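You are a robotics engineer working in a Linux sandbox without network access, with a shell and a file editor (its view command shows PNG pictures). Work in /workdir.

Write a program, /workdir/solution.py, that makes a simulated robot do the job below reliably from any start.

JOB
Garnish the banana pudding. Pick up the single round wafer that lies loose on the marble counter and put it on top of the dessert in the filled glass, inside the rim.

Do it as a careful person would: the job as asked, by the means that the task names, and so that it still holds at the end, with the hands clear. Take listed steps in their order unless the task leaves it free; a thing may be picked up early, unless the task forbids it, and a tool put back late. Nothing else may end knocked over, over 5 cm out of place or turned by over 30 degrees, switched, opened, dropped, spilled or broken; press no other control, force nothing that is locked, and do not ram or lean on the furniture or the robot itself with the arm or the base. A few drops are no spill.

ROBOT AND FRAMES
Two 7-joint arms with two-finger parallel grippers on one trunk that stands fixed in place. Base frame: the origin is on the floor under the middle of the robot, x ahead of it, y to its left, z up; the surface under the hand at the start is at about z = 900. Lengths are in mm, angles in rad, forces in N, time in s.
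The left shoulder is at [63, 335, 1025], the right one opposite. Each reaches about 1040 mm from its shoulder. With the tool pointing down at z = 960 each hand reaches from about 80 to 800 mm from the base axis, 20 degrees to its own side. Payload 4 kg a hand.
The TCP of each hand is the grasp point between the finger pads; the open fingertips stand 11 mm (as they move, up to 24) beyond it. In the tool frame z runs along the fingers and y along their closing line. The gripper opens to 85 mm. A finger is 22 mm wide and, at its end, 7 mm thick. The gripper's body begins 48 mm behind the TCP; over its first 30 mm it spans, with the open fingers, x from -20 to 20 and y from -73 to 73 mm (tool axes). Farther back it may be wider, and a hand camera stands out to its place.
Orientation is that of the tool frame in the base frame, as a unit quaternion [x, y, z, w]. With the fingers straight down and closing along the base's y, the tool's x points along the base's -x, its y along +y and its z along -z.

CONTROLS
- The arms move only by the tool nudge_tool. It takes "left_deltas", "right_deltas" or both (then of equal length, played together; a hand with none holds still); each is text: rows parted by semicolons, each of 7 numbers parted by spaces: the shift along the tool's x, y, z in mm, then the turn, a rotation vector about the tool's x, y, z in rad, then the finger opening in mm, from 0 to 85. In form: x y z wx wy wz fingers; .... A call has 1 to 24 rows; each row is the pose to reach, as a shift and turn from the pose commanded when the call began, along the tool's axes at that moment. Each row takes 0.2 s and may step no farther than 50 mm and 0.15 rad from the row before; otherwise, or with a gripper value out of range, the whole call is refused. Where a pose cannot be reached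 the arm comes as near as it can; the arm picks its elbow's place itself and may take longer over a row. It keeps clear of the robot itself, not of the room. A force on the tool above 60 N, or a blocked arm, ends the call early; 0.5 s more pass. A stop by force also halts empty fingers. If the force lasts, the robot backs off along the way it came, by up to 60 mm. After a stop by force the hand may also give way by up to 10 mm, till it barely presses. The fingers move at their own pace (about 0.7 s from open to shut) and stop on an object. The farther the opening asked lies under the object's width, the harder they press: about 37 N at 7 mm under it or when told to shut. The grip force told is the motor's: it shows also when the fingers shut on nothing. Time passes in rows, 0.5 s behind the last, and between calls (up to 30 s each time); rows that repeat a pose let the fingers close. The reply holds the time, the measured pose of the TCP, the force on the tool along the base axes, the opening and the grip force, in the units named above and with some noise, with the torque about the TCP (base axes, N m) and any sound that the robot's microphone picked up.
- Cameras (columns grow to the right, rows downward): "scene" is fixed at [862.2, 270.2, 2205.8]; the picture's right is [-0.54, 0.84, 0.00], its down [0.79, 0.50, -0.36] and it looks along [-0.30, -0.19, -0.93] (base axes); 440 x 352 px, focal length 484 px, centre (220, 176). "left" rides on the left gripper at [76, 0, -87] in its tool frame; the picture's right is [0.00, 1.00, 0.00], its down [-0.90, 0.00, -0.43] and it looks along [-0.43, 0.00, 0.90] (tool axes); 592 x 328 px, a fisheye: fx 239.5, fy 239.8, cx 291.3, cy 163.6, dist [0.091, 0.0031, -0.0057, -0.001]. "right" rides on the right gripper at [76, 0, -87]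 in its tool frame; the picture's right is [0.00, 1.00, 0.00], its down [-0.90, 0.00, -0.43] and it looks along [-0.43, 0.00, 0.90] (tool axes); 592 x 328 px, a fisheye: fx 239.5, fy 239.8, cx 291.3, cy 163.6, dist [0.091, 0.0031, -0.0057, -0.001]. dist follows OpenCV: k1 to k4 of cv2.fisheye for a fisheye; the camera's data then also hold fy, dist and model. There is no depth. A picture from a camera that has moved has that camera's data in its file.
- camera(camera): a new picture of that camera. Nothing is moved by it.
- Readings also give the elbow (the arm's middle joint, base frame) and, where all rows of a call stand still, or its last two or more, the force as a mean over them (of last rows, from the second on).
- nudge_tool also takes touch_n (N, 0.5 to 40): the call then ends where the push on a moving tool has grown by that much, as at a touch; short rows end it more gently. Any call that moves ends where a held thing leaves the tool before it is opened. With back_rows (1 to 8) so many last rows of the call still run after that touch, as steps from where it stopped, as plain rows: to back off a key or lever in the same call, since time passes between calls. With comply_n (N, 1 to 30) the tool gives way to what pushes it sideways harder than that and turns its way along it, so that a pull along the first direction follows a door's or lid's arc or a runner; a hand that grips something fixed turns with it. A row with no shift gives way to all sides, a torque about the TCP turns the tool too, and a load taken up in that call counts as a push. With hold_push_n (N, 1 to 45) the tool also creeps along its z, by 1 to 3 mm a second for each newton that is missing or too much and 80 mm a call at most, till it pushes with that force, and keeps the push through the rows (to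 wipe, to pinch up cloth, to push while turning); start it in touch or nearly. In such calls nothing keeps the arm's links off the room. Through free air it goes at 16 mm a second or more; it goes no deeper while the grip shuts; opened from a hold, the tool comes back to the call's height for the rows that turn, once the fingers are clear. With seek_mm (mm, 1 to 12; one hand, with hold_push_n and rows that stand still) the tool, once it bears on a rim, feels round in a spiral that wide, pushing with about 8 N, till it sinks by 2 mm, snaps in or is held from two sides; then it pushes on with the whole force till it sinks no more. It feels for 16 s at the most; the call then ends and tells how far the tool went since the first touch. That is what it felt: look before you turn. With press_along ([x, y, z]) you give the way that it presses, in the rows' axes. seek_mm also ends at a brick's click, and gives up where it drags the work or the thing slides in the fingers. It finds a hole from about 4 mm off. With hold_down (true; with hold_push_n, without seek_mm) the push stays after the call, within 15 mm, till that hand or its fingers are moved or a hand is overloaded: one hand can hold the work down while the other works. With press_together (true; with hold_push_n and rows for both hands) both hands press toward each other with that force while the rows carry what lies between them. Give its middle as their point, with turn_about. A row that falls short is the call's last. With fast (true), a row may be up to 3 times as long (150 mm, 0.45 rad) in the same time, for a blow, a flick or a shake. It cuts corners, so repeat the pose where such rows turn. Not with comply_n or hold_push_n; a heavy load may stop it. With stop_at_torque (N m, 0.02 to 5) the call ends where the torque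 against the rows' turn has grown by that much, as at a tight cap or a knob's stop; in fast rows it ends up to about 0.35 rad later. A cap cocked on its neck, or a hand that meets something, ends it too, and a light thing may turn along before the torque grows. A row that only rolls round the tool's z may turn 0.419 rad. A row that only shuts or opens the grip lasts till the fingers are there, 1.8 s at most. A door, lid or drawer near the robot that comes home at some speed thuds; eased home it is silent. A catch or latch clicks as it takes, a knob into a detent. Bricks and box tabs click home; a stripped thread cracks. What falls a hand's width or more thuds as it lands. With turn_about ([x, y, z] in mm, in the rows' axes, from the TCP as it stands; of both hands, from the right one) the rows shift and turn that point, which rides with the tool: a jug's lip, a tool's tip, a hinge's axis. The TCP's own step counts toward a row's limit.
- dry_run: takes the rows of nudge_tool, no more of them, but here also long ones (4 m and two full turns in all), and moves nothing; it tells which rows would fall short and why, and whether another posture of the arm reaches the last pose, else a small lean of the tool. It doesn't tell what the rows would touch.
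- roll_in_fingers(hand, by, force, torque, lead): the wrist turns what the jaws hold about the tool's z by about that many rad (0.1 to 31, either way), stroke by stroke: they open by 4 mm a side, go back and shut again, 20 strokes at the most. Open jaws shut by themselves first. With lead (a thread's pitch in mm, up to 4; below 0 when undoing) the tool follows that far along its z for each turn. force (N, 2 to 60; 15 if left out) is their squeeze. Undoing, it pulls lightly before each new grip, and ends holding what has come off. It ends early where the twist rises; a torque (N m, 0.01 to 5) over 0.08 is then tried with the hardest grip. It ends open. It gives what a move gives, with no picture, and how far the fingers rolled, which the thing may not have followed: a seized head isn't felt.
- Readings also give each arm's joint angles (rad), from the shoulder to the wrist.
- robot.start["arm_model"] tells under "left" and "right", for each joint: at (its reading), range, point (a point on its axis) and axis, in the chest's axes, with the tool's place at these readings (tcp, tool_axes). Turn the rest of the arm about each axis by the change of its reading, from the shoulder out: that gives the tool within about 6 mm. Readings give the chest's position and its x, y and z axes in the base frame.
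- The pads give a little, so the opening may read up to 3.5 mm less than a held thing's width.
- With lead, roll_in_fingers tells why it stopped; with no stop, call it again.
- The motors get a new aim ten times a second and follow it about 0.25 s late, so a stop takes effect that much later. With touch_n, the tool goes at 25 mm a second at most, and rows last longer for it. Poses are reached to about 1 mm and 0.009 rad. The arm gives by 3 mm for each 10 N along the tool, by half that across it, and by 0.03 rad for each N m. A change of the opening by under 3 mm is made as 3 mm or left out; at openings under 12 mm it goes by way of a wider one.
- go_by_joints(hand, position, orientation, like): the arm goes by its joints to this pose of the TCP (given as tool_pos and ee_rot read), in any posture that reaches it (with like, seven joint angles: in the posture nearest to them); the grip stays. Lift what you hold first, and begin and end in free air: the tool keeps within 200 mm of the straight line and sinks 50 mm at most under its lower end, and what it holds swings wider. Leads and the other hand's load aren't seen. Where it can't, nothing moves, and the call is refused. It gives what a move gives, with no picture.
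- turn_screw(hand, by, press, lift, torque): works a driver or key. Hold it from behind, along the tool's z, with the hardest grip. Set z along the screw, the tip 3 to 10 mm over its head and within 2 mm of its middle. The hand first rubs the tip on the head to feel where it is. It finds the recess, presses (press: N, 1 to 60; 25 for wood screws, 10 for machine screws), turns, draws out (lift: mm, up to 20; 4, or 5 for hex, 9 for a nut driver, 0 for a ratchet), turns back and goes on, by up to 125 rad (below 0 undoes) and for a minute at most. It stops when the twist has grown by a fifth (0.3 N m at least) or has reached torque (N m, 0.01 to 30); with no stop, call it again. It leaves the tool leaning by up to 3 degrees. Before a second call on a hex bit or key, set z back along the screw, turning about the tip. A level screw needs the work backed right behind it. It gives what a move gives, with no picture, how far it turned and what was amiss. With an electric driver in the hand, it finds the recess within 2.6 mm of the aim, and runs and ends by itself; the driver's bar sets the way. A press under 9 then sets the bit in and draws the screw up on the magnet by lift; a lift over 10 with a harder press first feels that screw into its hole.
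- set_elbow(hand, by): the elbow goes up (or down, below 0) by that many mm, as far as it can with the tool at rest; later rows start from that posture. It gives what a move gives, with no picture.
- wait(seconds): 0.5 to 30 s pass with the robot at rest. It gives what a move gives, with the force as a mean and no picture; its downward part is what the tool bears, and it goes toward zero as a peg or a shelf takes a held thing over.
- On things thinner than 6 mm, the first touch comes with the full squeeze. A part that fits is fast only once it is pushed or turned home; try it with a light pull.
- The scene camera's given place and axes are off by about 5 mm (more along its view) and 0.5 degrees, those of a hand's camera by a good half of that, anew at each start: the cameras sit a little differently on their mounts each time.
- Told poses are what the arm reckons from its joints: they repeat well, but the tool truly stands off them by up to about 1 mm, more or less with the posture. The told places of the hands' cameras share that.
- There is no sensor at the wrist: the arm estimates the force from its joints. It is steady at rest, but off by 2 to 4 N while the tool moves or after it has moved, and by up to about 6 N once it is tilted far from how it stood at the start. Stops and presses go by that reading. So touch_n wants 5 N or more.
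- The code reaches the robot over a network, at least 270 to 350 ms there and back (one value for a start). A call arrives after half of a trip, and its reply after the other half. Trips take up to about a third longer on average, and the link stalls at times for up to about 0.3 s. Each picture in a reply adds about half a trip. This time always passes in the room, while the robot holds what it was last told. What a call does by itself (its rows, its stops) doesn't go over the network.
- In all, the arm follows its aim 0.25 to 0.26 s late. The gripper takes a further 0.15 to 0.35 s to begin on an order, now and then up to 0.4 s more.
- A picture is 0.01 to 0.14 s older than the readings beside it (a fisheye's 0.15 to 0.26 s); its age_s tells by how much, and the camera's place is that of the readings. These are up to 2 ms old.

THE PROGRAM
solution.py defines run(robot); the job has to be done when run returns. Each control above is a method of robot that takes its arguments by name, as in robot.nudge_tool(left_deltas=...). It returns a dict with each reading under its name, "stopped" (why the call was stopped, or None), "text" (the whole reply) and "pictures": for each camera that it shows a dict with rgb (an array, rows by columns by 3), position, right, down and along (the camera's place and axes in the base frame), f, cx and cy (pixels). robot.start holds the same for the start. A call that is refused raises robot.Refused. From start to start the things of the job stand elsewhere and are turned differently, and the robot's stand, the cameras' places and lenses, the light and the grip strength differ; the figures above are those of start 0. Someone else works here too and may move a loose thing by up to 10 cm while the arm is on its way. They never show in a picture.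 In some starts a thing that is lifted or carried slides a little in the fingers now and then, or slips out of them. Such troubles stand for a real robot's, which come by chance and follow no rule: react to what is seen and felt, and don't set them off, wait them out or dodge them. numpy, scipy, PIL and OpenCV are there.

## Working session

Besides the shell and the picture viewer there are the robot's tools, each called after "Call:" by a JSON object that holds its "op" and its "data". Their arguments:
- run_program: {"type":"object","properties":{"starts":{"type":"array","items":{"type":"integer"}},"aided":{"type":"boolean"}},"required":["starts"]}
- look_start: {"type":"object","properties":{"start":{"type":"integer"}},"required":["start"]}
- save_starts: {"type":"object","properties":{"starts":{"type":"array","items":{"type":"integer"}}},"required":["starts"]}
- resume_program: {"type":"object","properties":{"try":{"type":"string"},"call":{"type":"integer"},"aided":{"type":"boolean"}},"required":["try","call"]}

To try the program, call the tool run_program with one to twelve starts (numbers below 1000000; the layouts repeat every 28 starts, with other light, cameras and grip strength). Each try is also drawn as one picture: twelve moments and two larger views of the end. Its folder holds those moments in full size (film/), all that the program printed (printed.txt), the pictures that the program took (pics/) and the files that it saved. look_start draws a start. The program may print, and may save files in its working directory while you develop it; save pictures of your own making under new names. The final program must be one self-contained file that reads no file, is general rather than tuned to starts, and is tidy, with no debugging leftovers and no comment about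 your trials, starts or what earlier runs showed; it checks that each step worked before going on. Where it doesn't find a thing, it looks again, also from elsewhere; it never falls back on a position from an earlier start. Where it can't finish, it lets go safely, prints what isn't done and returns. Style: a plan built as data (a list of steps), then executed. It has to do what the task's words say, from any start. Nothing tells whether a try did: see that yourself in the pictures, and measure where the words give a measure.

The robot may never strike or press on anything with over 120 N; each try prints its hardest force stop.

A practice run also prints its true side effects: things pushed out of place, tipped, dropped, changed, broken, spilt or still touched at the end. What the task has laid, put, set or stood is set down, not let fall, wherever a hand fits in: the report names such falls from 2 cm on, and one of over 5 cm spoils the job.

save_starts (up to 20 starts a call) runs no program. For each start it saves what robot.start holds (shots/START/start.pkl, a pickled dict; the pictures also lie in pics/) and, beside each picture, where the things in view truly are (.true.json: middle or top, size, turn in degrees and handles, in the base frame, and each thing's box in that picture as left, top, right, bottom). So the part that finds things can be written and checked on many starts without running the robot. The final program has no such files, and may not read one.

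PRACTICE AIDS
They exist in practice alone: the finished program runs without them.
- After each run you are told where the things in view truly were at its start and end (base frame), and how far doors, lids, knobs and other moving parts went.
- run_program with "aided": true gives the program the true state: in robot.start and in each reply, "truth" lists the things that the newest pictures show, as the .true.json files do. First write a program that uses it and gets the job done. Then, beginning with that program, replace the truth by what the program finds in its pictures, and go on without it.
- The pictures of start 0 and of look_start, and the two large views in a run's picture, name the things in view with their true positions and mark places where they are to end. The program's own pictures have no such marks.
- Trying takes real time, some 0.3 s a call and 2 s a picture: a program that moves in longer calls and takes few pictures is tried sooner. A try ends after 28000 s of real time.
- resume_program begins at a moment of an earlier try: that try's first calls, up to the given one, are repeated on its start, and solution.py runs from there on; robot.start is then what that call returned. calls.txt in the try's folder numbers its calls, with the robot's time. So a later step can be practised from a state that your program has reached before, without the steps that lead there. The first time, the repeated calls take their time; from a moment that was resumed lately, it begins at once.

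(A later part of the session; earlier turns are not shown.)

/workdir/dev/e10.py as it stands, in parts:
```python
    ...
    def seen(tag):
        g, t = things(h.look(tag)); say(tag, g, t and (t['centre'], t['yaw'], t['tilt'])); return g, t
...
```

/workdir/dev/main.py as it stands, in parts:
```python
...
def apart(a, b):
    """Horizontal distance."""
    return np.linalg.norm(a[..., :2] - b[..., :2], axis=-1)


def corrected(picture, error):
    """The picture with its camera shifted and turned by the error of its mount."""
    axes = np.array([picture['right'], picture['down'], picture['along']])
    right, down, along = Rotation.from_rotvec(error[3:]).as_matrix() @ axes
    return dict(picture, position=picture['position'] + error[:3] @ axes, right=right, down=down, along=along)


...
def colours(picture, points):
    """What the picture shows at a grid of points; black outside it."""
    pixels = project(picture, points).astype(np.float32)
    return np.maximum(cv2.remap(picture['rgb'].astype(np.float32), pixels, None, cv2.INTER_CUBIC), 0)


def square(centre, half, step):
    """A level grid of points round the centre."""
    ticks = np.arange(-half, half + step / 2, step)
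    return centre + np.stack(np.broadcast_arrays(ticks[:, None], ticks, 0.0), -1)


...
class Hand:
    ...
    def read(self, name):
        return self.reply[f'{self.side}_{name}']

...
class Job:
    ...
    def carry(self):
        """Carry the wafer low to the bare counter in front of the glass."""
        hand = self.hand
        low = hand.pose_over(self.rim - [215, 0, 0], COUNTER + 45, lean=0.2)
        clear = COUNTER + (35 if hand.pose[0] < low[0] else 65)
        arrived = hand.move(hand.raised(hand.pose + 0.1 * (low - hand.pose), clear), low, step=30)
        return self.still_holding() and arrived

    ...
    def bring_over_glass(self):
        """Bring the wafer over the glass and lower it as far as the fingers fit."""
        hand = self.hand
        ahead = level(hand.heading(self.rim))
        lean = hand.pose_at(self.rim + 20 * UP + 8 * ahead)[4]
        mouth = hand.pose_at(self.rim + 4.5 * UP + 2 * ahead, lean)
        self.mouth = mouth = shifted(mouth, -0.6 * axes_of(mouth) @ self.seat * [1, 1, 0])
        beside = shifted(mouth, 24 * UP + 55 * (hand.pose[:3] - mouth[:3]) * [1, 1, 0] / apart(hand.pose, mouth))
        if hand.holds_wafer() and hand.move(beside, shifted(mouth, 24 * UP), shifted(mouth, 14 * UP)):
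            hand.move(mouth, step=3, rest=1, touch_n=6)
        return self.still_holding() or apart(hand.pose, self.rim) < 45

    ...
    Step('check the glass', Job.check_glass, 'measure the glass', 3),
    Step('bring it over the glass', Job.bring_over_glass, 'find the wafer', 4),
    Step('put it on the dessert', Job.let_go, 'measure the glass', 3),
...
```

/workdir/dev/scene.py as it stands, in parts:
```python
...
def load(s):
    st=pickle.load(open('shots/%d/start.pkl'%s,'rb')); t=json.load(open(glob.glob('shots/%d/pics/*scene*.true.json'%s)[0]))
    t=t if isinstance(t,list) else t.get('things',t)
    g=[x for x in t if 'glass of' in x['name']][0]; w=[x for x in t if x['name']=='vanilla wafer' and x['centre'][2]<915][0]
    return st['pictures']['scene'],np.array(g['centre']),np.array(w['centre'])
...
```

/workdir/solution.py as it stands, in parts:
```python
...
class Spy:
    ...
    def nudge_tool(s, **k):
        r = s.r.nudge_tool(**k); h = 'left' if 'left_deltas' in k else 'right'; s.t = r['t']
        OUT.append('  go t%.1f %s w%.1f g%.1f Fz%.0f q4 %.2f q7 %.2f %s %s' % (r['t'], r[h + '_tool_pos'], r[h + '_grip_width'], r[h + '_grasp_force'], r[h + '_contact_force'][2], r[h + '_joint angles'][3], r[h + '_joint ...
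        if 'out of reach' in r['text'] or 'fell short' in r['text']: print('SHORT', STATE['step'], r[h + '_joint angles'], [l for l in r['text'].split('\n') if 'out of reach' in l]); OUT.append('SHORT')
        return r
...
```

View /workdir/v/m.png

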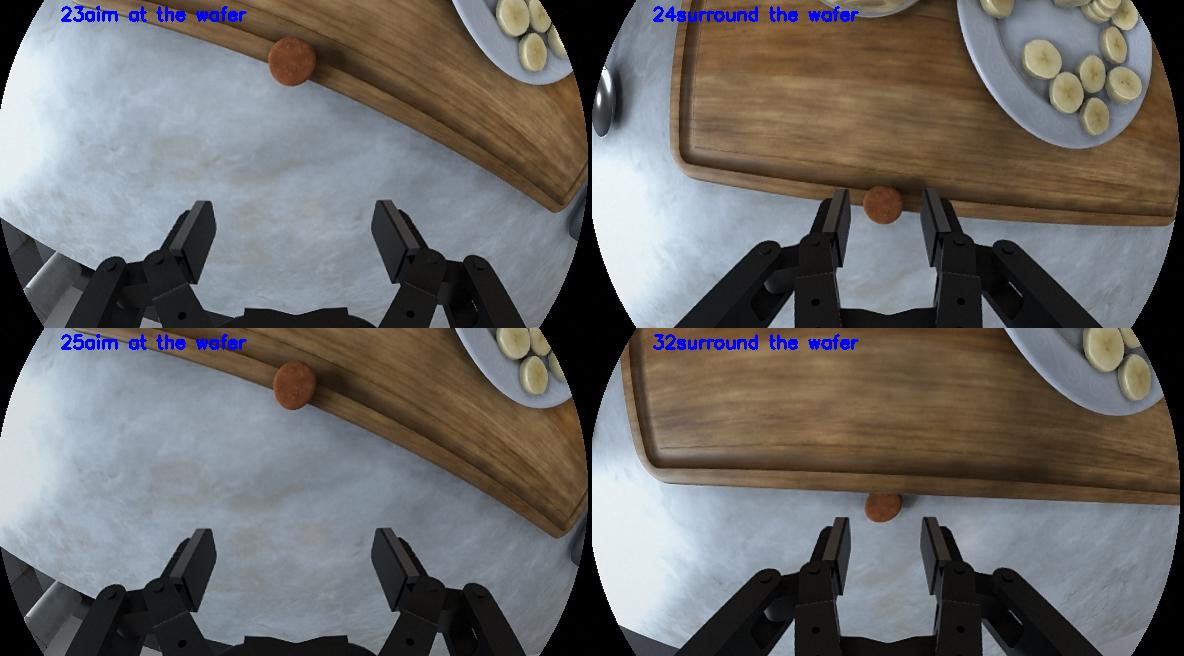

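```bash
cd /workdir; ls runs | head -20 | tr '\n' ' '; echo; cat > gs.py <<'EOF'
import re,glob,sys
for f in sorted(glob.glob('runs/0[12]*/out.txt')):
    L=open(f).read().split('\n'); aim=''
    for i,l in enumerate(L):
        if l.startswith('AIM'): aim=l
        if l.startswith('pick the wafer up'):
            j=i-1; seq=[]
            while j>0 and not L[j].startswith('surround'):
                m=re.match(r'\s+go t([\d.]+) \[.*?, ([\d.]+)\] w([\d.]+) g([\d.]+)',L[j])
                if m: seq.insert(0,tuple(map(float,m.groups())))
                j-=1
            k=[n for n,s in enumerate(seq) if s[2]<30]
            if not k: continue
            k=k[0]; lean=l.split('pose [')[1].split(',')[4]
            tilt=re.search(r'tilt (\d+)',aim); rel=re.search(r'rel (\d+)',aim)
            print(f[5:-8],l.split()[4][0],'lean',lean,'tilt',tilt and tilt[1],'rel',rel and rel[1],'dt %.1f dz %.1f w%.1f g%.1f'%(seq[k][0]-seq[k-1][0],seq[k][1]-seq[k-1][1],seq[k][2],seq[k][3]),'then w%.1f g%.1f'%seq[k+1][2:])
EOF
python gs.py | awk '{ if ($4+0>0 || $6+0>90 || $10+0>2.3) print }'; python gs.py | awk '$4+0==0 && $2=="T"{print $14}' | tr -d g | sort -n | tr '\n' ' '
```

```text
003_start0 004_start0 005_start1 006_start0 007_start0 008_start0 009_start0 010_start1 010_start11 010_start2 010_start6 011_start11 011_start6 012_start11 013_start6 014_start0 014_start3 014_start6 015_start1 015_start11 
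016_start0 T lean  0.0 tilt 0 rel 40 dt 2.6 dz 0.4 w27.6 g7.7 then w27.6 g7.7
016_start24 T lean  0.0 tilt 0 rel 39 dt 2.4 dz 0.4 w27.6 g9.2 then w27.6 g8.8
017_start11 T lean  0.0 tilt 0 rel 38 dt 2.6 dz 0.5 w27.7 g8.1 then w27.7 g7.9
017_start14 T lean  0.0 tilt 0 rel 40 dt 2.5 dz 0.6 w27.5 g8.7 then w27.5 g8.5
017_start14 T lean  0.0 tilt 180 rel 82 dt 2.5 dz 0.4 w28.0 g11.0 then w28.0 g10.6
017_start16 T lean  0.0 tilt 180 rel 80 dt 2.1 dz 0.4 w28.1 g14.0 then w28.1 g13.6
017_start18 T lean  0.0 tilt 0 rel 39 dt 2.5 dz 0.5 w27.2 g8.8 then w27.2 g9.6
017_start5 T lean  0.0 tilt 0 rel 46 dt 2.4 dz 0.4 w27.6 g6.8 then w27.6 g7.7
019_start11 F lean  0.28 tilt 180 rel 9 dt 1.9 dz -0.1 w25.7 g0.4 then w40.9 g0.2
019_start11 F lean  0.31 tilt 180 rel 168 dt 3.3 dz 0.0 w24.8 g0.4 then w39.6 g0.0
019_start11 F lean  0.28 tilt 179 rel 23 dt 2.0 dz -0.2 w25.1 g0.1 then w39.9 g0.0
019_start11 F lean  0.47 tilt 179 rel 145 dt 2.2 dz 0.5 w25.7 g0.4 then w39.6 g0.1
019_start11 F lean  0.36 tilt 179 rel 65 dt 1.9 dz -3.0 w24.4 g0.0 then w40.9 g0.0
019_start11 F lean  0.34 tilt 179 rel 163 dt 2.1 dz -0.3 w25.1 g0.5 then w40.3 g0.1
019_start11 F lean  0.29 tilt 179 rel 47 dt 2.0 dz -0.4 w25.1 g0.4 then w39.9 g0.0
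019_start11 F lean  0.3 tilt 179 rel 27 dt 2.1 dz -0.1 w24.8 g0.7 then w39.6 g0.1
019_start11 F lean  0.35 tilt 179 rel 63 dt 2.1 dz -2.3 w24.8 g0.1 then w39.9 g0.0
019_start11 F lean  0.3 tilt 179 rel 5 dt 2.0 dz 0.1 w24.8 g0.4 then w39.6 g0.1
019_start11 F lean  0.52 tilt 179 rel 146 dt 1.9 dz -0.2 w24.8 g0.1 then w39.6 g0.0
019_start11 F lean  0.35 tilt 179 rel 163 dt 1.9 dz -0.1 w25.1 g0.7 then w40.3 g0.1
019_start11 F lean  0.29 tilt 179 rel 44 dt 2.0 dz -0.3 w25.7 g0.6 then w40.3 g0.1
019_start11 F lean  0.36 tilt 179 rel 64 dt 2.1 dz -2.5 w24.8 g0.1 then w39.9 g0.1
019_start11 F lean  0.3 tilt 179 rel 28 dt 1.8 dz -0.2 w24.8 g0.2 then w39.6 g0.2
019_start11 F lean  0.29 tilt 179 rel 5 dt 1.9 dz 0.2 w24.8 g0.9 then w39.9 g0.1
019_start11 F lean  0.34 tilt 179 rel 164 dt 2.0 dz -0.2 w24.8 g0.2 then w40.9 g0.1
019_start11 F lean  0.54 tilt 179 rel 144 dt 1.8 dz -0.6 w25.7 g0.4 then w40.3 g0.0
019_start11 F lean  0.29 tilt 179 rel 44 dt 1.9 dz -0.6 w24.8 g0.2 then w40.9 g0.0
019_start11 F lean  0.52 tilt 179 rel 80 dt 2.0 dz 0.2 w25.1 g1.2 then w40.3 g0.1
019_start11 F lean  0.29 tilt 179 rel 4 dt 2.0 dz -0.3 w25.1 g0.1 then w40.3 g0.1
019_start11 F lean  0.36 tilt 179 rel 64 dt 1.8 dz -2.7 w24.8 g0.1 then w39.9 g0.0
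019_start11 F lean  0.54 tilt 179 rel 145 dt 2.2 dz -0.3 w24.8 g0.2 then w39.6 g0.1
019_start11 F lean  0.34 tilt 179 rel 166 dt 2.1 dz -0.2 w25.1 g0.2 then w39.9 g0.0
019_start11 F lean  0.29 tilt 179 rel 28 dt 2.1 dz -0.1 w24.8 g0.6 then w39.9 g0.0
019_start11 F lean  0.29 tilt 179 rel 45 dt 1.8 dz -0.3 w25.1 g0.1 then w40.3 g0.1
019_start11 F lean  0.29 tilt 179 rel 26 dt 2.3 dz 0.1 w25.1 g0.4 then w40.3 g0.2
019_start19 F lean  0.11 tilt 0 rel 141 dt 2.0 dz 1.4 w25.6 g1.5 then w40.4 g0.0
019_start19 F lean  0.12 tilt 0 rel 158 dt 2.0 dz 0.5 w26.0 g4.3 then w39.6 g0.0
019_start19 F lean  0.11 tilt 0 rel 6 dt 2.2 dz 0.7 w26.0 g2.1 then w40.0 g0.0
019_start19 F lean  0.13 tilt 0 rel 118 dt 2.0 dz 0.0 w24.8 g0.0 then w40.0 g0.0
019_start19 F lean  0.21 tilt 0 rel 41 dt 2.0 dz -0.5 w25.6 g0.0 then w40.4 g0.2
019_start19 F lean  0.13 tilt 0 rel 22 dt 2.0 dz 0.0 w25.2 g0.0 then w40.0 g0.1
019_start19 F lean  0.22 tilt 0 rel 96 dt 1.8 dz 1.3 w26.0 g3.9 then w39.6 g0.0
019_start19 F lean  0.12 tilt 0 rel 144 dt 1.8 dz 1.6 w25.2 g1.6 then w40.0 g0.1
019_start19 F lean  0.12 tilt 0 rel 169 dt 2.8 dz 3.0 w24.0 g3.2 then w39.6 g0.1
019_start19 F lean  0.13 tilt 0 rel 178 dt 2.0 dz 5.7 w24.8 g0.0 then w40.8 g0.1
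019_start19 F lean  0.15 tilt 0 rel 108 dt 2.4 dz 2.5 w24.4 g0.6 then w40.0 g0.0
019_start19 F lean  0.24 tilt 0 rel 92 dt 2.6 dz 0.7 w24.8 g0.0 then w40.8 g0.1
019_start19 F lean  0.17 tilt 0 rel 17 dt 2.0 dz 0.8 w25.6 g1.5 then w40.0 g0.1
019_start19 F lean  0.24 tilt 0 rel 25 dt 1.9 dz 0.1 w24.8 g0.0 then w40.0 g0.0
019_start19 F lean  0.15 tilt 0 rel 150 dt 2.8 dz 0.5 w26.4 g4.8 then w24.0 g0.1
019_start19 F lean  0.15 tilt 0 rel 135 dt 2.0 dz 1.8 w24.4 g9.7 then w40.4 g0.1
019_start19 F lean  0.16 tilt 0 rel 111 dt 1.9 dz 1.7 w25.2 g1.2 then w40.0 g0.0
019_start19 F lean  0.27 tilt 0 rel 31 dt 2.0 dz 1.0 w24.4 g4.5 then w39.6 g0.0
019_start19 F lean  0.16 tilt 0 rel 179 dt 2.0 dz 0.9 w25.2 g1.2 then w40.0 g0.0
019_start19 F lean  0.16 tilt 0 rel 170 dt 2.0 dz 2.2 w24.4 g10.5 then w39.6 g0.1
019_start19 F lean  0.16 tilt 0 rel 135 dt 1.8 dz 0.5 w25.2 g0.2 then w40.4 g0.0
019_start19 F lean  0.36 tilt 0 rel 80 dt 1.9 dz 1.1 w25.2 g0.0 then w40.0 g0.1
019_start19 F lean  0.22 tilt 0 rel 108 dt 1.8 dz 0.0 w24.8 g0.1 then w40.0 g0.1
019_start19 F lean  0.35 tilt 0 rel 87 dt 1.9 dz -1.1 w25.2 g0.1 then w40.0 g0.0
019_start19 F lean  0.24 tilt 0 rel 9 dt 2.0 dz 0.4 w26.0 g1.9 then w40.0 g0.1
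019_start19 F lean  0.25 tilt 0 rel 10 dt 2.0 dz 0.9 w25.6 g1.3 then w40.0 g0.0
019_start19 F lean  0.2 tilt 0 rel 171 dt 2.0 dz 0.6 w26.0 g2.2 then w39.6 g0.0
020_start19 T lean  0.0 tilt 180 rel 79 dt 2.0 dz 0.4 w28.1 g10.9 then w28.1 g10.9
020_start20 T lean  0.0 tilt 180 rel 80 dt 2.4 dz 0.3 w28.5 g7.5 then w28.5 g7.2
020_start20 T lean  0.0 tilt 180 rel 80 dt 2.0 dz 0.5 w28.0 g9.9 then w28.0 g9.9
020_start20 T lean  0.0 tilt 180 rel 99 dt 2.0 dz 0.5 w28.0 g7.0 then w28.0 g6.1
020_start21 T lean  0.0 tilt 0 rel 39 dt 2.5 dz 0.5 w27.5 g8.4 then w27.5 g9.2
022_start11 T lean  0.0 tilt 0 rel 34 dt 2.6 dz 0.4 w27.7 g11.6 then w27.7 g11.8
022_start11 T lean  0.55 tilt 180 rel 78 dt 2.0 dz 0.5 w28.1 g11.5 then w28.1 g11.7
022_start11 T lean  0.0 tilt 180 rel 81 dt 1.8 dz 0.3 w28.1 g10.0 then w28.1 g10.1
022_start11 T lean  0.4 tilt 180 rel 135 dt 2.1 dz 0.4 w27.7 g7.0 then w27.7 g6.4
022_start19 T lean  0.0 tilt 0 rel 39 dt 2.4 dz 0.5 w27.6 g12.9 then w27.6 g13.0
022_start21 T lean  0.0 tilt 180 rel 83 dt 1.9 dz 0.4 w28.0 g12.3 then w28.0 g12.2
022_start21 T lean  0.7 tilt 0 rel 53 dt 2.0 dz 0.3 w27.5 g8.4 then w27.5 g8.1
022_start21 T lean  0.0 tilt 0 rel 41 dt 2.4 dz 0.4 w27.5 g12.2 then w27.5 g12.8
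022_start27 T lean  0.0 tilt 180 rel 80 dt 2.0 dz 0.4 w28.0 g9.0 then w28.0 g8.3
023_start1 T lean  0.0 tilt 180 rel 97 dt 2.0 dz 0.4 w27.9 g6.9 then w27.9 g7.9
023_start17 T lean  0.7 tilt 0 rel 49 dt 2.6 dz 0.3 w28.0 g18.7 then w28.0 g9.3
023_start17 F lean  0.7 tilt 0 rel 99 dt 1.8 dz 0.3 w25.6 g0.2 then w40.4 g0.1
023_start19 F lean  0.7 tilt 0 rel 173 dt 3.4 dz 0.6 w25.2 g0.4 then w40.0 g0.0
023_start19 T lean  0.0 tilt 180 rel 72 dt 2.0 dz 0.2 w27.6 g8.3 then w27.6 g7.3
024_start1 T lean  0.7 tilt 0 rel 32 dt 2.1 dz 0.2 w27.6 g9.1 then w27.6 g9.1
024_start1 T lean  0.7 tilt 0 rel 69 dt 4.0 dz 0.3 w27.9 g16.9 then w27.9 g7.9
024_start17 T lean  0.55 tilt 0 rel 35 dt 2.6 dz 0.4 w26.8 g4.4 then w26.8 g4.3
024_start17 T lean  0.7 tilt 0 rel 40 dt 1.9 dz 0.3 w26.8 g4.7 then w26.8 g4.8
024_start19 F lean  0.55 tilt 0 rel 27 dt 1.9 dz 0.4 w24.8 g9.5 then w40.0 g0.0
024_start19 F lean  0.55 tilt 0 rel 34 dt 2.1 dz 0.5 w26.0 g1.9 then w40.4 g0.0
024_start19 T lean  0.55 tilt 0 rel 27 dt 2.2 dz 0.3 w27.2 g20.4 then w27.6 g10.2
024_start19 T lean  0.55 tilt 0 rel 35 dt 2.0 dz 0.5 w26.4 g4.5 then w26.4 g3.4
024_start26 T lean  0.7 tilt 0 rel 38 dt 2.9 dz 0.5 w27.6 g10.4 then w27.6 g10.4
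024_start26 T lean  0.7 tilt 0 rel 39 dt 2.4 dz 0.5 w27.2 g10.5 then w27.2 g10.8
025_start257 T lean  0.25 tilt None rel None dt 2.1 dz 0.4 w27.5 g10.8 then w27.5 g11.4
025_start315 T lean  0.55 tilt None rel None dt 2.0 dz 0.5 w27.3 g5.4 then w27.3 g5.7
025_start373 T lean  0.25 tilt None rel None dt 2.1 dz 0.4 w27.6 g7.9 then w27.6 g7.5
026_start124 T lean  0.25 tilt None rel None dt 2.1 dz 0.4 w27.7 g6.9 then w27.7 g7.0
026_start153 T lean  0.25 tilt None rel None dt 2.2 dz 0.3 w27.4 g7.9 then w27.4 g7.8
026_start298 T lean  0.55 tilt None rel None dt 2.7 dz 0.7 w27.2 g4.3 then w27.2 g5.6
026_start298 F lean  0.25 tilt None rel None dt 3.7 dz 0.4 w24.9 g0.0 then w40.0 g0.1
026_start414 T lean  0.0 tilt None rel None dt 2.4 dz 0.4 w27.6 g11.9 then w27.6 g11.9
026_start443 T lean  0.0 tilt None rel None dt 2.6 dz 0.3 w28.1 g7.0 then w28.1 g6.9
5.8 6.5 6.8 6.9 6.9 6.9 6.9 7.0 7.0 7.0 7.4 7.5 7.5 7.5 7.6 7.7 7.7 7.7 7.8 8.0 8.0 8.1 8.1 8.1 8.1 8.1 8.2 8.3 8.3 8.3 8.4 8.5 8.5 8.6 8.7 8.7 8.7 8.7 8.7 8.8 8.8 8.9 9.0 9.0 9.1 9.2 9.2 9.4 9.5 9.7 9.9 10.0 10.2 10.2 10.3 10.4 10.4 10.7 10.8 10.8 10.8 10.9 11.0 11.2 11.2 11.2 11.3 11.6 11.6 11.6 11.7 11.9 12.0 12.0 12.2 12.3 12.6 12.9 14.0 
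```

```bash
cd /workdir; awk '{print}' runs/026_start298/calls.txt | cut -c1-200 | sed -n 68,82p; grep -n "t14[0-9]\." runs/026_start298/out.txt | cut -c1-120; head -30 dev/e16.py; cat dev/e15.py | head -40
```

```text
68 125.6 s camera
69 128.6 s nudge_tool
70 128.9 s camera
71 132.9 s nudge_tool
72 133.2 s camera
73 138.3 s nudge_tool
74 139.8 s nudge_tool
75 141.2 s nudge_tool
76 142.8 s nudge_tool
77 146.5 s nudge_tool
78 148.1 s nudge_tool
79 149.8 s nudge_tool
80 151.2 s nudge_tool
81 154.9 s nudge_tool
82 155.2 s camera
105:  go t141.2 [711.7, -99.7, 947.9] w31.1 g0.1 Fz1 q4 0.97 q7 -0.01  
106:  go t142.8 [711.2, -98.6, 945.7] w31.1 g0.2 Fz5 q4 0.97 q7 -0.01  
107:  go t146.5 [711.7, -101.2, 946.1] w24.9 g0.0 Fz3 q4 0.97 q7 -0.01 stopped in row 4 (right hand): the held thing lef
108:  go t148.1 [711.5, -101.1, 947.2] w40.0 g0.1 Fz1 q4 0.97 q7 -0.01  
109:  go t149.8 [711.2, -99.4, 956.4] w40.0 g0.1 Fz-1 q4 0.95 q7 -0.01  
import pickle, sys, glob
sys.path.insert(0, 'dev')
import main
from main import *
orig = main.trace_wafer
def trace2(picture, centre):
    angles = np.linspace(0, 2 * np.pi, 120, endpoint=False)
    radii = np.arange(10, 18.5, 0.1)
    waves = np.stack([np.ones_like(angles)] + [f(n * angles) for n in (1, 2, 3) for f in (np.cos, np.sin)], 1)
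    for _ in range(3):
        rays = colours(picture, centre + level(angles)[:, None] * radii[:, None])
        contrast = np.log(rays + 15) @ [-1, 1, 0]
        slope = gaussian_filter1d(contrast, 4, axis=1, order=1, mode='nearest')
        edge = radii[gaussian_filter1d(slope, 1, axis=0, mode='wrap').argmax(1)]
        fit = least_squares(lambda c: waves @ c - edge, np.r_[WAFER_RADIUS, np.zeros(6)], loss='cauchy', f_scale=0.25).x
        centre = centre + [fit[1], fit[2], 0]
    return Wafer(centre, fit[0] + np.hypot(fit[3], fit[4]), np.arctan2(fit[4], fit[3]) / 2)
R = []
for f in sorted(glob.glob('runs/0[12][0-9]_*/log.pkl')):
    if f[5:8] not in ('019', '020', '022', '023'): continue
    seen = set(); bias = None
    for e in pickle.load(open(f, 'rb')):
        if e['cam'] == 'scene' or not e['w'] or e['step'][:4] not in ('aim ', 'get ') or e['w']['tilt'] in range(30, 150): continue
        w = np.array(e['w']['centre']); pic = corrected(e['pic'], e['err'])
        key = tuple(w // 6)
        if key in seen or apart(pic['position'], w) > 25 or pic['position'][2] > 1120 or apart(w, e['g']) < 54: continue
        seen.add(key); row = [w[2] > 912, e['w']['tilt']]
        for t in (orig, trace2):
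            main.trace_wafer = t
            wf = wafer_in(pic, np.r_[w[:2], w[2] - 2], 10, 0.4)
import pickle, sys, glob
sys.path.insert(0, 'dev')
from main import *
def rnd(image, radius, width, step, blur, gain, eps, keep=1.0):
    logs = np.log(cv2.GaussianBlur(image, (0, 0), blur / step) + 20)
    logs = np.dstack([keep * logs, gain * (logs[..., 0] - logs[..., 1])])
    gx, gy = np.gradient(logs, step, axis=(0, 1))
    edges = ((gx + 1j * gy) ** 2).sum(2) / ((gx ** 2 + gy ** 2).sum(2) + eps ** 2)
    count = int((radius + 3 * width) / step)
    ticks = np.arange(-count, count + 1) * step
    spokes = ticks[:, None] + 1j * ticks
    weight = np.exp(-0.5 * ((abs(spokes) - radius) / width) ** 2)
    return fftconvolve(edges, weight / weight.sum() * np.exp(-2j * np.angle(spokes)), 'same').real
V = {'A': (0.53, 0, 0.02), 'B': (1.0, 0, 0.02), 'C': (1.0, 3, 0.02), 'D': (1.0, 5, 0.03), 'E': (1.4, 4, 0.03), 'F': (1.2, 4, 0.04, 0.5), 'G': (1.2, 4, 0.025, 0.3)}
res = {k: [] for k in V}; info = []
for f in sorted(glob.glob('runs/0[12][0-9]_*/log.pkl')):
    if f[5:8] not in ('016', '017', '019', '020', '022'): continue
    seen = set()
    for e in pickle.load(open(f, 'rb')):
        if e['cam'] == 'scene' or not e['w'] or e['step'][:4] not in ('find', 'spot', 'aim ', 'get ') or e['w']['tilt'] in range(30, 150): continue
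        w = np.array(e['w']['centre']); pic = corrected(e['pic'], e['err'])
        key = (tuple(w // 15), tuple(pic['position'] // 30))
        px = project(pic, w)
        if key in seen or apart(pic['position'], w) > 130 or not (20 < px[1] < 300): continue
        seen.add(key)
        im, pts = top_view(pic, np.r_[w[:2], 915.5], 130, 0.7)
        gate = (ring_mean(orange(im), 0, 10, 0.7) > 0.22) & (apart(at_height(pic, pts, e['rim'][2] - 35), e['rim']) > 40) & (apart(pts, w) < 110)
        true = apart(pts, at_height(pic, w, 915.5)) < 8; far = apart(pts, at_height(pic, w, 915.5)) > 25
        info.append((w[2] > 912, pic['position'][2] > 1150))
        for k, v in V.items():
            s = rnd(im, WAFER_RADIUS, 1.0, 0.7, *v) * gate
            res[k].append((s[true].max(), s[far].max()))
info = np.array(info)
for k in V:
    r = np.array(res[k]); out = k
    for wood, high in ((0, 1), (1, 1), (1, 0)):
        m = (info[:, 0] == wood) & (info[:, 1] == high)
        out += ' | n%d true %s false %s' % (m.sum(), np.percentile(r[m, 0], [0, 10, 50]).round(2), np.percentile(r[m, 1], [90, 100]).round(2))
    print(out)
```

```bash
cd /workdir; cat > dev/g1.py <<'EOF'
import numpy as np
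def run(robot):
    def go(down, w, n=1, show=''):
        d = np.array([np.sin(0.25), 0, np.cos(0.25)]) * down * [SX, 1, 1]
        r = robot.nudge_tool(right_deltas='; '.join(['%.2f %.2f %.2f 0 0 0 %.1f' % (*d, w)] * n))
        print('t%.1f' % r['t'], r['right_tool_pos'], 'w', r['right_grip_width'], 'g', r['right_grasp_force'], 'F', r['right_contact_force'], (r['stopped'] or '')[:50], [l for l in r['text'].split('\n') if 'heard' in l] or '')
    from scipy.spatial.transform import Rotation
    R = Rotation.from_quat(robot.start['right_ee_rot']).as_matrix()
    SX = np.sign(-R[2, 0])
    SEQ
EOF
sed 's/SEQ/go(4.8, 31.5, 4); go(0, 25, 1); [go(0, 25, 1) for _ in range(3)]; go(-12, 25, 3)/' dev/g1.py > solution.py
```

```text
(no output)
```

Call:
{"op": "resume_program", "data": {"try": "026_start298", "call": 75, "aided": true}}

```text
start 298: the program ran to its end; ended at 149 s after 6 calls; force stops 0; side effects: box wafer is still touched; picture: runs/027_start298/film.png
truly, at the start (base frame, mm): vanilla wafer middle [563.0, -198.0, 904.0], turned 71.0 degrees; glass of banana pudding middle [865.0, -77.0, 980.0], turned -92.0 degrees
truly, at the end (base frame, mm): vanilla wafer middle [702.0, -101.0, 932.0], turned 12.0 degrees; glass of banana pudding middle [865.0, -77.0, 980.0], turned -92.0 degrees; banana slice middle [817.0, -198.0, 931.0], turned -120.0 degrees; banana slice middle [797.0, -219.0, 934.0], turned -38.0 degrees; banana slice middle [851.0, -159.0, 936.0], turned 159.0 degrees; vanilla wafer middle [867.0, -90.0, 1005.0], turned -92.0 degrees; vanilla wafer middle [863.0, -61.0, 1009.0], turned -114.0 degrees; banana slice middle [785.0, -248.0, 937.0], turned 74.0 degrees; vanilla wafer middle [876.0, -59.0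, 999.0], turned 62.0 degrees; banana slice middle [880.0, -154.0, 940.0], turned -10.0 degrees; banana slice middle [816.0, -246.0, 931.0], turned 46.0 degrees; banana slice middle [876.0, -184.0, 932.0], turned 74.0 degrees; embossed plate middle [852.0, -224.0, 929.0], turned -78.0 degrees; banana slice middle [868.0, -218.0, 939.0], turned 99.0 degrees; banana slice middle [878.0, -216.0, 940.0], turned -81.0 degrees; wooden cutting board middle [884.0, -199.0, 910.0], turned -92.0 degrees
truly, parts that move: kitchen scale tare button slides from 0 (shut) to 2 (open) mm: -0 at the start, -0 to -0 on the way, -0 at the end
t143.1 [712.0, -99.8, 945.7] w 31.1 g 0.1 F [0.3, -3.4, 4.8]  
t144.6 [711.8, -101.0, 946.0] w 26.3 g 3.1 F [-0.5, -2.7, 4.4]  
t145.6 [711.8, -101.0, 946.0] w 26.3 g 3.7 F [-0.4, -2.9, 4.5]  
t146.6 [711.8, -101.0, 946.0] w 26.3 g 3.6 F [-0.4, -2.9, 4.3]  
t147.6 [711.8, -101.0, 946.0] w 26.3 g 4.0 F [-0.4, -2.8, 4.4]  
t149.1 [711.1, -99.8, 954.6] w 26.0 g 1.0 F [-1.0, -2.2, 0.9]
```

```bash
cd /workdir; sed 's/SEQ/go(0, 25, 1); [go(0, 25, 1) for _ in range(3)]; go(0, 40, 2); go(-30, 40, 3); robot.camera(camera="right")/' dev/g1.py > solution.py
```

```text
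(no output)
```

Call:
{"op": "resume_program", "data": {"try": "026_start298", "call": 76}}

```text
start 298: the program ran to its end; ended at 152 s after 7 calls; force stops 0; side effects: box wafer broken; picture: runs/028_start298/film.png
truly, at the start (base frame, mm): vanilla wafer middle [563.0, -198.0, 904.0], turned 71.0 degrees; glass of banana pudding middle [865.0, -77.0, 980.0], turned -92.0 degrees
truly, at the end (base frame, mm): vanilla wafer middle [705.0, -101.0, 924.0], turned 11.0 degrees; glass of banana pudding middle [865.0, -77.0, 980.0], turned -92.0 degrees; banana slice middle [817.0, -198.0, 931.0], turned -120.0 degrees; banana slice middle [797.0, -219.0, 934.0], turned -38.0 degrees; banana slice middle [851.0, -159.0, 936.0], turned 159.0 degrees; vanilla wafer middle [867.0, -90.0, 1005.0], turned -92.0 degrees; vanilla wafer middle [863.0, -61.0, 1009.0], turned -114.0 degrees; banana slice middle [785.0, -248.0, 937.0], turned 74.0 degrees; vanilla wafer middle [876.0, -59.0, 999.0], turned 62.0 degrees; banana slice middle [880.0, -154.0, 940.0], turned -10.0 degrees; banana slice middle [816.0, -246.0, 931.0], turned 46.0 degrees; banana slice middle [876.0, -184.0, 932.0], turned 74.0 degrees; embossed plate middle [852.0, -224.0, 929.0], turned -78.0 degrees; banana slice middle [868.0, -218.0, 939.0], turned 99.0 degrees; banana slice middle [878.0, -216.0, 940.0], turned -81.0 degrees; banana slice middle [816.0, -276.0, 939.0], turned -150.0 degrees
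t144.5 [711.4, -100.3, 946.0] w 26.9 g 3.2 F [-1.8, -1.0, 4.2]  
t146.1 [711.7, -100.8, 945.9] w 27.2 g 0.1 F [-0.4, -3.4, 4.2]  
t147.4 [711.6, -100.6, 946.1] w 24.9 g 0.0 F [-0.7, -1.8, 1.5] stopped in row 1 (right hand): the held thing left 
t148.4 [711.7, -100.4, 946.1] w 24.9 g 0.0 F [-0.8, -1.4, 0.9]  
t150.1 [711.7, -100.4, 946.1] w 40.0 g 0.1 F [-0.7, -1.5, 0.6]  
t151.5 [711.0, -100.6, 976.4] w 40.0 g 0.1 F [-1.6, -1.2, 1.1]
```

```bash
cd /workdir; sed 's/clear), low, step=30)/clear), low, step=10)/; s/shifted(mouth, 14 \* UP)):/shifted(mouth, 14 * UP), step=10):/' dev/main.py > /tmp/m.py; diff /tmp/m.py dev/main.py | grep -c '^<'; cat /tmp/m.py dev/wrap.py > solution.py; for s in 025_start112 025_start141 025_start228 025_start315 025_start286; do echo $s; grep -E -A1 "^pick the wafer up|^check the glass" runs/$s/out.txt | cut -c1-130 | sed 's/ q4 [-0-9.]* q7 [-0-9.]*//; s/rim \[[^]]*\]//; s/ cpu[0-9.]*//' | grep -v '^--'; done
```

```text
2
025_start112
pick the wafer up True wafer [433.2, 143.8, 903.0]  pose [437.98, 134.05, 910.7, 0.48, 0.0, 3.14]
  go t69.3 [479.9, 91.0, 961.0] w24.0 g0.1 Fz-0 stopped in row 5 (left hand): the held thing left the tool; the c
pick the wafer up True wafer [459.5, 66.2, 903.4]  pose [459.22, 65.93, 910.9, 0.46, 0.0, 3.14]
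  go t97.3 [546.0, 26.3, 968.1] w27.5 g9.4 Fz-1  
check the glass True wafer [459.5, 66.2, 903.4]  pose [550.5, 24.0, 945.0, -0.57, 0.2, 3.14]
  go t101.3 [758.5, 27.8, 1082.5] w27.5 g9.3 Fz1  
025_start141
pick the wafer up True wafer [425.3, -108.6, 901.0]  pose [433.64, -101.75, 910.2, -0.87, 0.0, -3
  go t75.2 [644.7, -79.4, 968.6] w27.5 g8.7 Fz1  
check the glass True wafer [425.3, -108.6, 901.0]  pose [649.0, -77.5, 945.0, 0.41, 0.2, -3.14]
  go t78.7 [852.3, -82.0, 1079.1] w24.5 g0.1 Fz0 stopped in row 9 (right hand): the held thing left the tool; the
025_start228
pick the wafer up True wafer [527.7, -74.6, 902.3]  pose [527.99, -74.57, 910.6, 1.2, 0.0, -3.14]
  go t68.9 [594.5, -79.0, 967.8] w26.4 g4.2 Fz0  
check the glass True wafer [527.7, -74.6, 902.3]  pose [599.0, -76.5, 945.0, 0.45, 0.2, -3.14]
  go t72.2 [805.1, -80.3, 1079.5] w24.8 g0.1 Fz2 stopped in row 9 (right hand): the held thing left the tool; the 
025_start315
pick the wafer up True wafer [522.4, 85.3, 902.5]  pose [522.8, 84.8, 910.6, 0.06, 0.0, 3.14]
  go t65.4 [596.1, 24.0, 968.3] w27.6 g7.2 Fz1  
check the glass True wafer [522.4, 85.3, 902.5]  pose [600.0, 21.5, 945.0, -0.53, 0.2, 3.14]
  go t68.5 [805.3, 25.4, 1089.1] w24.9 g0.1 Fz-1 stopped in row 9 (left hand): the held thing left the tool; the c
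pick the wafer up True wafer [757.1, -3.4, 930.0]  pose [738.24, -3.8, 936.7, 0.03, 0.55, 3.14]
  go t112.2 [595.9, 24.3, 969.1] w27.3 g5.5 Fz2  
check the glass True wafer [757.1, -3.4, 930.0]  pose [600.0, 21.5, 945.0, -0.53, 0.2, 3.14]
  go t115.3 [811.5, 23.4, 1081.6] w27.3 g5.7 Fz1  
025_start286
pick the wafer up True wafer [496.5, 231.2, 902.7]  pose [496.35, 230.76, 910.7, 0.13, 0.0, 3.14]
  go t67.8 [630.8, 0.2, 965.8] w24.0 g0.0 Fz-0 stopped in row 11 (left hand): the held thing left the tool; the c
pick the wafer up True wafer [597.2, -44.9, 907.2]  pose [597.6, -44.95, 910.3, -0.01, 0.0, 3.14]
  go t93.2 [645.3, -23.8, 968.1] w28.0 g7.8 Fz0  
check the glass True wafer [597.2, -44.9, 907.2]  pose [649.5, -26.0, 945.0, -0.55, 0.2, 3.14]
  go t96.5 [851.5, -19.5, 1077.4] w27.5 g5.7 Fz1  
```

Call:
{"op": "run_program", "data": {"starts": [298,141,228,315,112,286], "aided": true}}

```text
start 298: the program ran to its end; ended at 116 s after 59 calls; force stops 0; side effects: none; picture: runs/029_start298/film.png
truly, at the start (base frame, mm): vanilla wafer middle [563.0, -198.0, 904.0], turned 71.0 degrees; glass of banana pudding middle [865.0, -77.0, 980.0], turned -92.0 degrees
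truly, at the end (base frame, mm): vanilla wafer middle [860.0, -60.0, 1017.0], turned 63.0 degrees; glass of banana pudding middle [865.0, -77.0, 980.0], turned -92.0 degrees; measuring jug middle [475.0, 590.0, 972.0], turned -80.0 degrees; kitchen scale tare button middle [598.0, 499.0, 919.0], slid to -0.0 (shut 0.0, open 2.0)
truly, parts that move: kitchen scale tare button slides from 0 (shut) to 2 (open) mm: -0 at the start, -0 to -0 on the way, -0 at the end
Could not carry it to the glass; going back to: find the wafer.
Done: the wafer lies on the dessert, inside the rim.

start 141: the program ran to its end; ended at 125 s after 59 calls; force stops 0; side effects: none; picture: runs/029_start141/film.png
truly, at the start (base frame, mm): vanilla wafer middle [426.0, -108.0, 904.0], turned -12.0 degrees; glass of banana pudding middle [865.0, -77.0, 980.0], turned -92.0 degrees
truly, at the end (base frame, mm): vanilla wafer middle [860.0, -81.0, 1016.0], turned -29.0 degrees; glass of banana pudding middle [865.0, -77.0, 980.0], turned -92.0 degrees; measuring jug middle [475.0, 590.0, 972.0], turned -80.0 degrees; kitchen scale tare button middle [598.0, 499.0, 919.0], slid to -0.0 (shut 0.0, open 2.0)
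truly, parts that move: kitchen scale tare button slides from 0 (shut) to 2 (open) mm: -0 at the start, -0 to -0 on the way, -0 at the end; left dish cupboard door turns from 0 (shut) to 108 (open) degrees: 0 at the start, 0 to 0 on the way, 0 at the end
Could not pick the wafer up; going back to: aim at the wafer.
Done: the wafer lies on the dessert, inside the rim.

start 228: the program ran to its end; ended at 141 s after 71 calls; force stops 0; side effects: none; picture: runs/029_start228/film.png
truly, at the start (base frame, mm): vanilla wafer middle [528.0, -75.0, 904.0], turned 110.0 degrees; glass of banana pudding middle [815.0, -77.0, 980.0], turned -92.0 degrees
truly, at the end (base frame, mm): vanilla wafer middle [810.0, -63.0, 1018.0], turned 87.0 degrees; glass of banana pudding middle [815.0, -77.0, 980.0], turned -92.0 degrees; measuring jug middle [425.0, 590.0, 972.0], turned -80.0 degrees; kitchen scale tare button middle [548.0, 499.0, 919.0], slid to -0.0 (shut 0.0, open 2.0)
truly, parts that move: kitchen scale tare button slides from 0 (shut) to 2 (open) mm: -0 at the start, -0 to -0 on the way, -0 at the end
Could not pick the wafer up; going back to: aim at the wafer.
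Could not carry it to the glass; going back to: find the wafer.
Done: the wafer lies on the dessert, inside the rim.

start 315: the program ran to its end; ended at 113 s after 59 calls; force stops 0; side effects: none; picture: runs/029_start315/film.png
truly, at the start (base frame, mm): vanilla wafer middle [522.0, 87.0, 904.0], turned -139.0 degrees; glass of banana pudding middle [815.0, 23.0, 980.0], turned -92.0 degrees
truly, at the end (base frame, mm): vanilla wafer middle [806.0, 22.0, 1020.0], turned 144.0 degrees; glass of banana pudding middle [815.0, 23.0, 980.0], turned -92.0 degrees
truly, parts that move: kitchen scale tare button slides from 0 (shut) to 2 (open) mm: -0 at the start, -0 to -0 on the way, -0 at the end; top utensil unit drawer slides from 0 (shut) to 475 (open) mm: 0 at the start, 0 to 0 on the way, 0 at the end
Could not carry it to the glass; going back to: find the wafer.
Done: the wafer lies on the dessert, inside the rim.

start 112: the program ran to its end; ended at 125 s after 61 calls; force stops 0; side effects: none; picture: runs/029_start112/film.png
truly, at the start (base frame, mm): vanilla wafer middle [432.0, 143.0, 904.0], turned -116.0 degrees; glass of banana pudding middle [765.0, 23.0, 980.0], turned -92.0 degrees; banana slice middle [685.0, -148.0, 937.0], turned 74.0 degrees; banana slice middle [697.0, -119.0, 934.0], turned -38.0 degrees; vanilla wafer middle [738.0, 35.0, 1003.0], turned -102.0 degrees
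truly, at the end (base frame, mm): vanilla wafer middle [758.0, 21.0, 1015.0], turned 66.0 degrees; glass of banana pudding middle [765.0, 23.0, 980.0], turned -92.0 degrees; measuring jug middle [375.0, 690.0, 972.0], turned -80.0 degrees; kitchen scale tare button middle [498.0, 599.0, 919.0], slid to -0.0 (shut 0.0, open 2.0); stand mixer beater middle [670.0, -560.0, 1031.0], turned to 0.0 degrees (shut 0.0, open 180.0)
truly, parts that move: kitchen scale tare button slides from 0 (shut) to 2 (open) mm: -0 at the start, -0 to -0 on the way, -0 at the end; stand mixer beater turns from 0 (shut) to 180 (open) degrees: 0 at the start, 0 to 0 on the way, 0 at the end; top utensil unit drawer slides from 0 (shut) to 475 (open) mm: 0 at the start, 0 to 0 on the way, 0 at the end
Could not carry it to the glass; going back to: find the wafer.
Done: the wafer lies on the dessert, inside the rim.

start 286: the program ran to its end; ended at 119 s after 59 calls; force stops 0; side effects: none; picture: runs/029_start286/film.png
truly, at the start (base frame, mm): vanilla wafer middle [497.0, 230.0, 904.0], turned -134.0 degrees; glass of banana pudding middle [865.0, -27.0, 980.0], turned -92.0 degrees
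truly, at the end (base frame, mm): vanilla wafer middle [858.0, -27.0, 1016.0], turned -122.0 degrees; glass of banana pudding middle [865.0, -27.0, 980.0], turned -92.0 degrees
truly, parts that move: kitchen scale tare button slides from 0 (shut) to 2 (open) mm: -0 at the start, -0 to -0 on the way, -0 at the end; top utensil unit drawer slides from 0 (shut) to 475 (open) mm: 0 at the start, 0 to 0 on the way, 0 at the end; second utensil unit drawer slides from 0 (shut) to 475 (open) mm: 0 at the start, 0 to 0 on the way, 0 at the end
Could not carry it to the glass; going back to: find the wafer.
Done: the wafer lies on the dessert, inside the rim.
```

```bash
cd /workdir; for s in 298 141 228 315 112 286; do echo "== $s"; sed -n '/^AIM/,$p' runs/029_start$s/out.txt | grep -E "^pick|^check|left the tool|^carry|^bring|^AIM" | cut -c1-130 | sed 's/ q4 [-0-9.]* q7 [-0-9.]*//; s/rim \[[^]]*\]//; s/ cpu[0-9.]*//; s/wafer \[[^]]*\]//; s/(.*hand).*//; s/pose.*//' | tr '\n' '|' | sed 's/ the wafer up//g; s/ it to the glass//g; s/ it over the glass//g; s/  */ /g'; echo; done; python gs.py | grep 029_
```

```text
== 298
AIM cost 0.0 lead 0 lean 0.00 err [0.8, -0.2, -3.0] rel 41 tilt 0 at [-302.0, -121.0, 904.0]|pick True | go t68.0 [592.7, -156.9, 962.5] w24.4 g0.1 Fz0 stopped in row 7 |carry False |AIM cost 0.0 lead 0 lean 0.00 err [0.3, 0.0, -2.6] rel 40 tilt 0 at [-277.0, -87.0, 904.0]|pick True |carry True |check the glass True |bring True |
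== 141
AIM cost 0.0 lead 0 lean 0.00 err [-0.6, -0.5, -3.0] rel 37 tilt 0 at [-439.0, -31.0, 904.0]| go t71.4 [434.1, -101.2, 934.7] w23.5 g0.1 Fz-1 stopped in row 5 |pick False |AIM cost 0.5 lead 0 lean 0.00 err [-0.4, -0.5, -3.0] rel 91 tilt 0 at [-430.0, -23.0, 904.0]|pick True |carry True |check the glass True |bring True |
== 228
AIM cost 0.0 lead 0 lean 0.00 err [-0.1, 0.4, -1.9] rel 42 tilt 0 at [-287.0, 2.0, 904.0]|pick False |AIM cost 0.5 lead 0 lean 0.00 err [-0.1, 0.7, -2.1] rel 92 tilt 0 at [-285.0, 1.0, 904.0]|pick True | go t92.1 [536.1, -76.0, 958.7] w25.1 g0.0 Fz0 stopped in row 4 |carry False |AIM cost 0.0 lead 0 lean 0.00 err [-0.1, 0.7, -1.7] rel 41 tilt 0 at [-283.0, -15.0, 904.0]|pick True |carry True |check the glass True |bring True |
== 315
AIM cost 0.0 lead 0 lean 0.00 err [0.2, -1.4, -1.0] rel 37 tilt 0 at [-293.0, 64.0, 904.0]|pick True | go t65.0 [528.9, 79.2, 957.5] w25.2 g0.1 Fz1 stopped in row 3 |carry False |AIM cost 0.0 lead 0 lean 0.00 err [0.5, -1.0, -1.0] rel 37 tilt 0 at [-305.0, 93.0, 904.0]|pick True |carry True |check the glass True |bring True |
== 112
AIM cost 0.0 lead 0 lean 0.00 err [1.3, 0.7, -1.3] rel 38 tilt 0 at [-333.0, 120.0, 904.0]|pick True | go t72.5 [491.3, 79.6, 962.9] w24.0 g0.1 Fz-0 stopped in row 10 |carry False |AIM cost 0.0 lead 0 lean 0.00 err [1.1, 0.2, 2.5] rel 83 tilt 180 at [-329.0, 18.0, 904.0]|pick True |carry True |check the glass True |bring True |
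== 286
AIM cost 0.0 lead 0 lean 0.00 err [-0.4, 0.7, -1.1] rel 37 tilt 0 at [-368.0, 257.0, 904.0]|pick True | go t67.9 [520.2, 189.4, 959.0] w24.5 g0.1 Fz-1 stopped in row 6 |carry False |AIM cost 0.0 lead 0 lean 0.00 err [-0.1, 0.7, 2.5] rel 80 tilt 180 at [-319.0, 181.0, 904.0]|pick True |carry True |check the glass True |bring True |
029_start112 T lean  0.0 tilt 0 rel 38 dt 2.0 dz 0.4 w27.5 g10.0 then w27.5 g11.1
029_start112 T lean  0.0 tilt 180 rel 83 dt 2.1 dz 0.4 w28.0 g13.8 then w28.0 g13.8
029_start141 F lean  0.0 tilt 0 rel 37 dt 2.1 dz 0.5 w27.5 g12.7 then w23.5 g0.1
029_start141 T lean  0.0 tilt 0 rel 91 dt 2.0 dz 0.1 w27.9 g12.1 then w27.9 g12.3
029_start228 F lean  0.0 tilt 0 rel 42 dt 2.5 dz 1.6 w26.7 g4.6 then w40.3 g0.0
029_start228 T lean  0.0 tilt 0 rel 92 dt 2.1 dz 0.4 w28.1 g8.9 then w28.1 g8.1
029_start228 T lean  0.0 tilt 0 rel 41 dt 2.6 dz 0.6 w27.7 g7.8 then w27.7 g7.8
029_start286 T lean  0.0 tilt 0 rel 37 dt 2.1 dz 0.5 w27.5 g7.5 then w27.5 g7.7
029_start286 T lean  0.0 tilt 180 rel 80 dt 2.0 dz 0.4 w28.5 g6.9 then w28.5 g6.3
029_start298 T lean  0.0 tilt 0 rel 41 dt 2.0 dz 0.5 w27.7 g9.0 then w27.7 g9.5
029_start298 T lean  0.0 tilt 0 rel 40 dt 2.7 dz 0.4 w27.7 g8.8 then w27.7 g9.4
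029_start315 T lean  0.0 tilt 0 rel 37 dt 2.0 dz 0.4 w27.6 g6.5 then w27.6 g6.7
029_start315 T lean  0.0 tilt 0 rel 37 dt 2.0 dz 0.5 w27.6 g8.7 then w27.6 g8.7
```

```bash
cd /workdir; cat > dev/e17.py <<'EOF'
import pickle, sys, glob
sys.path.insert(0, 'dev')
from main import *
rows = []
for f in sorted(glob.glob('runs/0[12][0-9]_*/log.pkl')):
    ref = None; seen = set()
    for e in pickle.load(open(f, 'rb')):
        if e['cam'] == 'scene' or not e['w'] or e['step'][:4] not in ('aim ', 'get ') or e['w']['tilt'] in range(30, 150): continue
        w = np.array(e['w']['centre']); pic = corrected(e['pic'], e['err'])
        if apart(pic['position'], w) > 35 or pic['position'][2] > 1140: continue
        c = np.median(np.log(colours(pic, square(w, 7, 1)) + 15), (0, 1))
        if ref is None: ref = c
        key = tuple(w // 6), e['w']['tilt'] > 90
        if key in seen: continue
        seen.add(key)
        d = c - ref
        rows.append((e['w']['tilt'] > 90, w[2] > 912, c[0] - c[1], c[1] - c[2], d[0] - d[1], d[1] - d[2], d[1], (c[0] - c[1]) / (c[1] - c[2]), not d.any()))
R = np.array(rows, float)
np.set_printoptions(precision=2, suppress=True, linewidth=150)
for flip in (0, 1):
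    for wood in (0, 1):
        m = (R[:, 0] == flip) & (R[:, 1] == wood)
        print('flip', flip, 'wood', wood, m.sum(), 'cols: rg gb drg dgb dG ratio')
        print(np.percentile(R[m, 2:8], [0, 10, 50, 90, 100], axis=0))
EOF
python dev/e17.py
```

```text
Traceback (most recent call last):
  File "/workdir/dev/e17.py", line 8, in <module>
    if e['cam'] == 'scene' or not e['w'] or e['step'][:4] not in ('aim ', 'get ') or e['w']['tilt'] in range(30, 150): continue
       ~^^^^^^^
TypeError: tuple indices must be integers or slices, not str
```

```bash
cd /workdir; sed -i "s/    ref = None; seen = set()/    if f[5:8] < '016': continue\n    ref = None; seen = set()/" dev/e17.py; python dev/e17.py
```

```text
flip 0 wood 0 53 cols: rg gb drg dgb dG ratio
[[ 0.29  0.46 -0.02 -0.03 -0.19  0.53]
 [ 0.32  0.51  0.   -0.   -0.02  0.59]
 [ 0.35  0.55  0.    0.    0.    0.62]
 [ 0.4   0.59  0.    0.    0.    0.7 ]
 [ 0.42  0.63  0.01  0.01  0.1   0.72]]
flip 0 wood 1 36 cols: rg gb drg dgb dG ratio
[[ 0.31  0.5  -0.02 -0.01 -0.28  0.54]
 [ 0.33  0.56 -0.01 -0.01 -0.16  0.6 ]
 [ 0.42  0.6   0.01  0.03 -0.05  0.67]
 [ 0.44  0.65  0.03  0.06  0.05  0.71]
 [ 0.44  0.66  0.04  0.07  0.16  0.73]]
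flip 1 wood 0 24 cols: rg gb drg dgb dG ratio
[[ 0.45  0.38  0.12 -0.18 -0.61  1.06]
 [ 0.48  0.4   0.14 -0.16 -0.5   1.14]
 [ 0.51  0.43  0.16 -0.14 -0.46  1.2 ]
 [ 0.55  0.45  0.17 -0.12 -0.37  1.24]
 [ 0.57  0.49  0.18 -0.09 -0.25  1.32]]
flip 1 wood 1 11 cols: rg gb drg dgb dG ratio
[[ 0.45  0.4   0.11 -0.16 -0.64  1.08]
 [ 0.46  0.4   0.12 -0.16 -0.56  1.09]
 [ 0.49  0.42  0.13 -0.11 -0.48  1.12]
 [ 0.56  0.5   0.16 -0.09 -0.42  1.15]
 [ 0.56  0.52  0.17 -0.07 -0.38  1.2 ]]
```

```bash
cd /workdir; grep -A3 "^surround" runs/029_start112/out.txt | tail -4 | cut -c1-100; t=$(grep -A1 "^surround" runs/029_start112/out.txt | tail -1 | sed 's/.*go t\([0-9.]*\) .*/\1/'); grep " $t s" runs/029_start112/calls.txt; sed 's/right/left/g; s/SEQ/[(go(0, w, 3), go(0, 32, 2)) for w in (26, 25, 24, 23, 22, 21, 20, 25)]/' dev/g1.py > solution.py
```

```text
surround the wafer True cpu0.0 wafer [437.1, 41.2, 906.5] rim [765.5, 24.0, 1042.0] pose [436.96, 41
  go t91.8 [436.8, 41.0, 924.9] w31.5 g0.0 Fz-2 q4 1.58 q7 1.63  
  go t93.5 [447.3, 39.0, 925.1] w31.5 g0.2 Fz-1 q4 1.54 q7 1.64  
  go t95.2 [447.5, 39.0, 923.1] w31.5 g0.0 Fz5 q4 1.54 q7 1.64  
46 91.8 s nudge_tool
```

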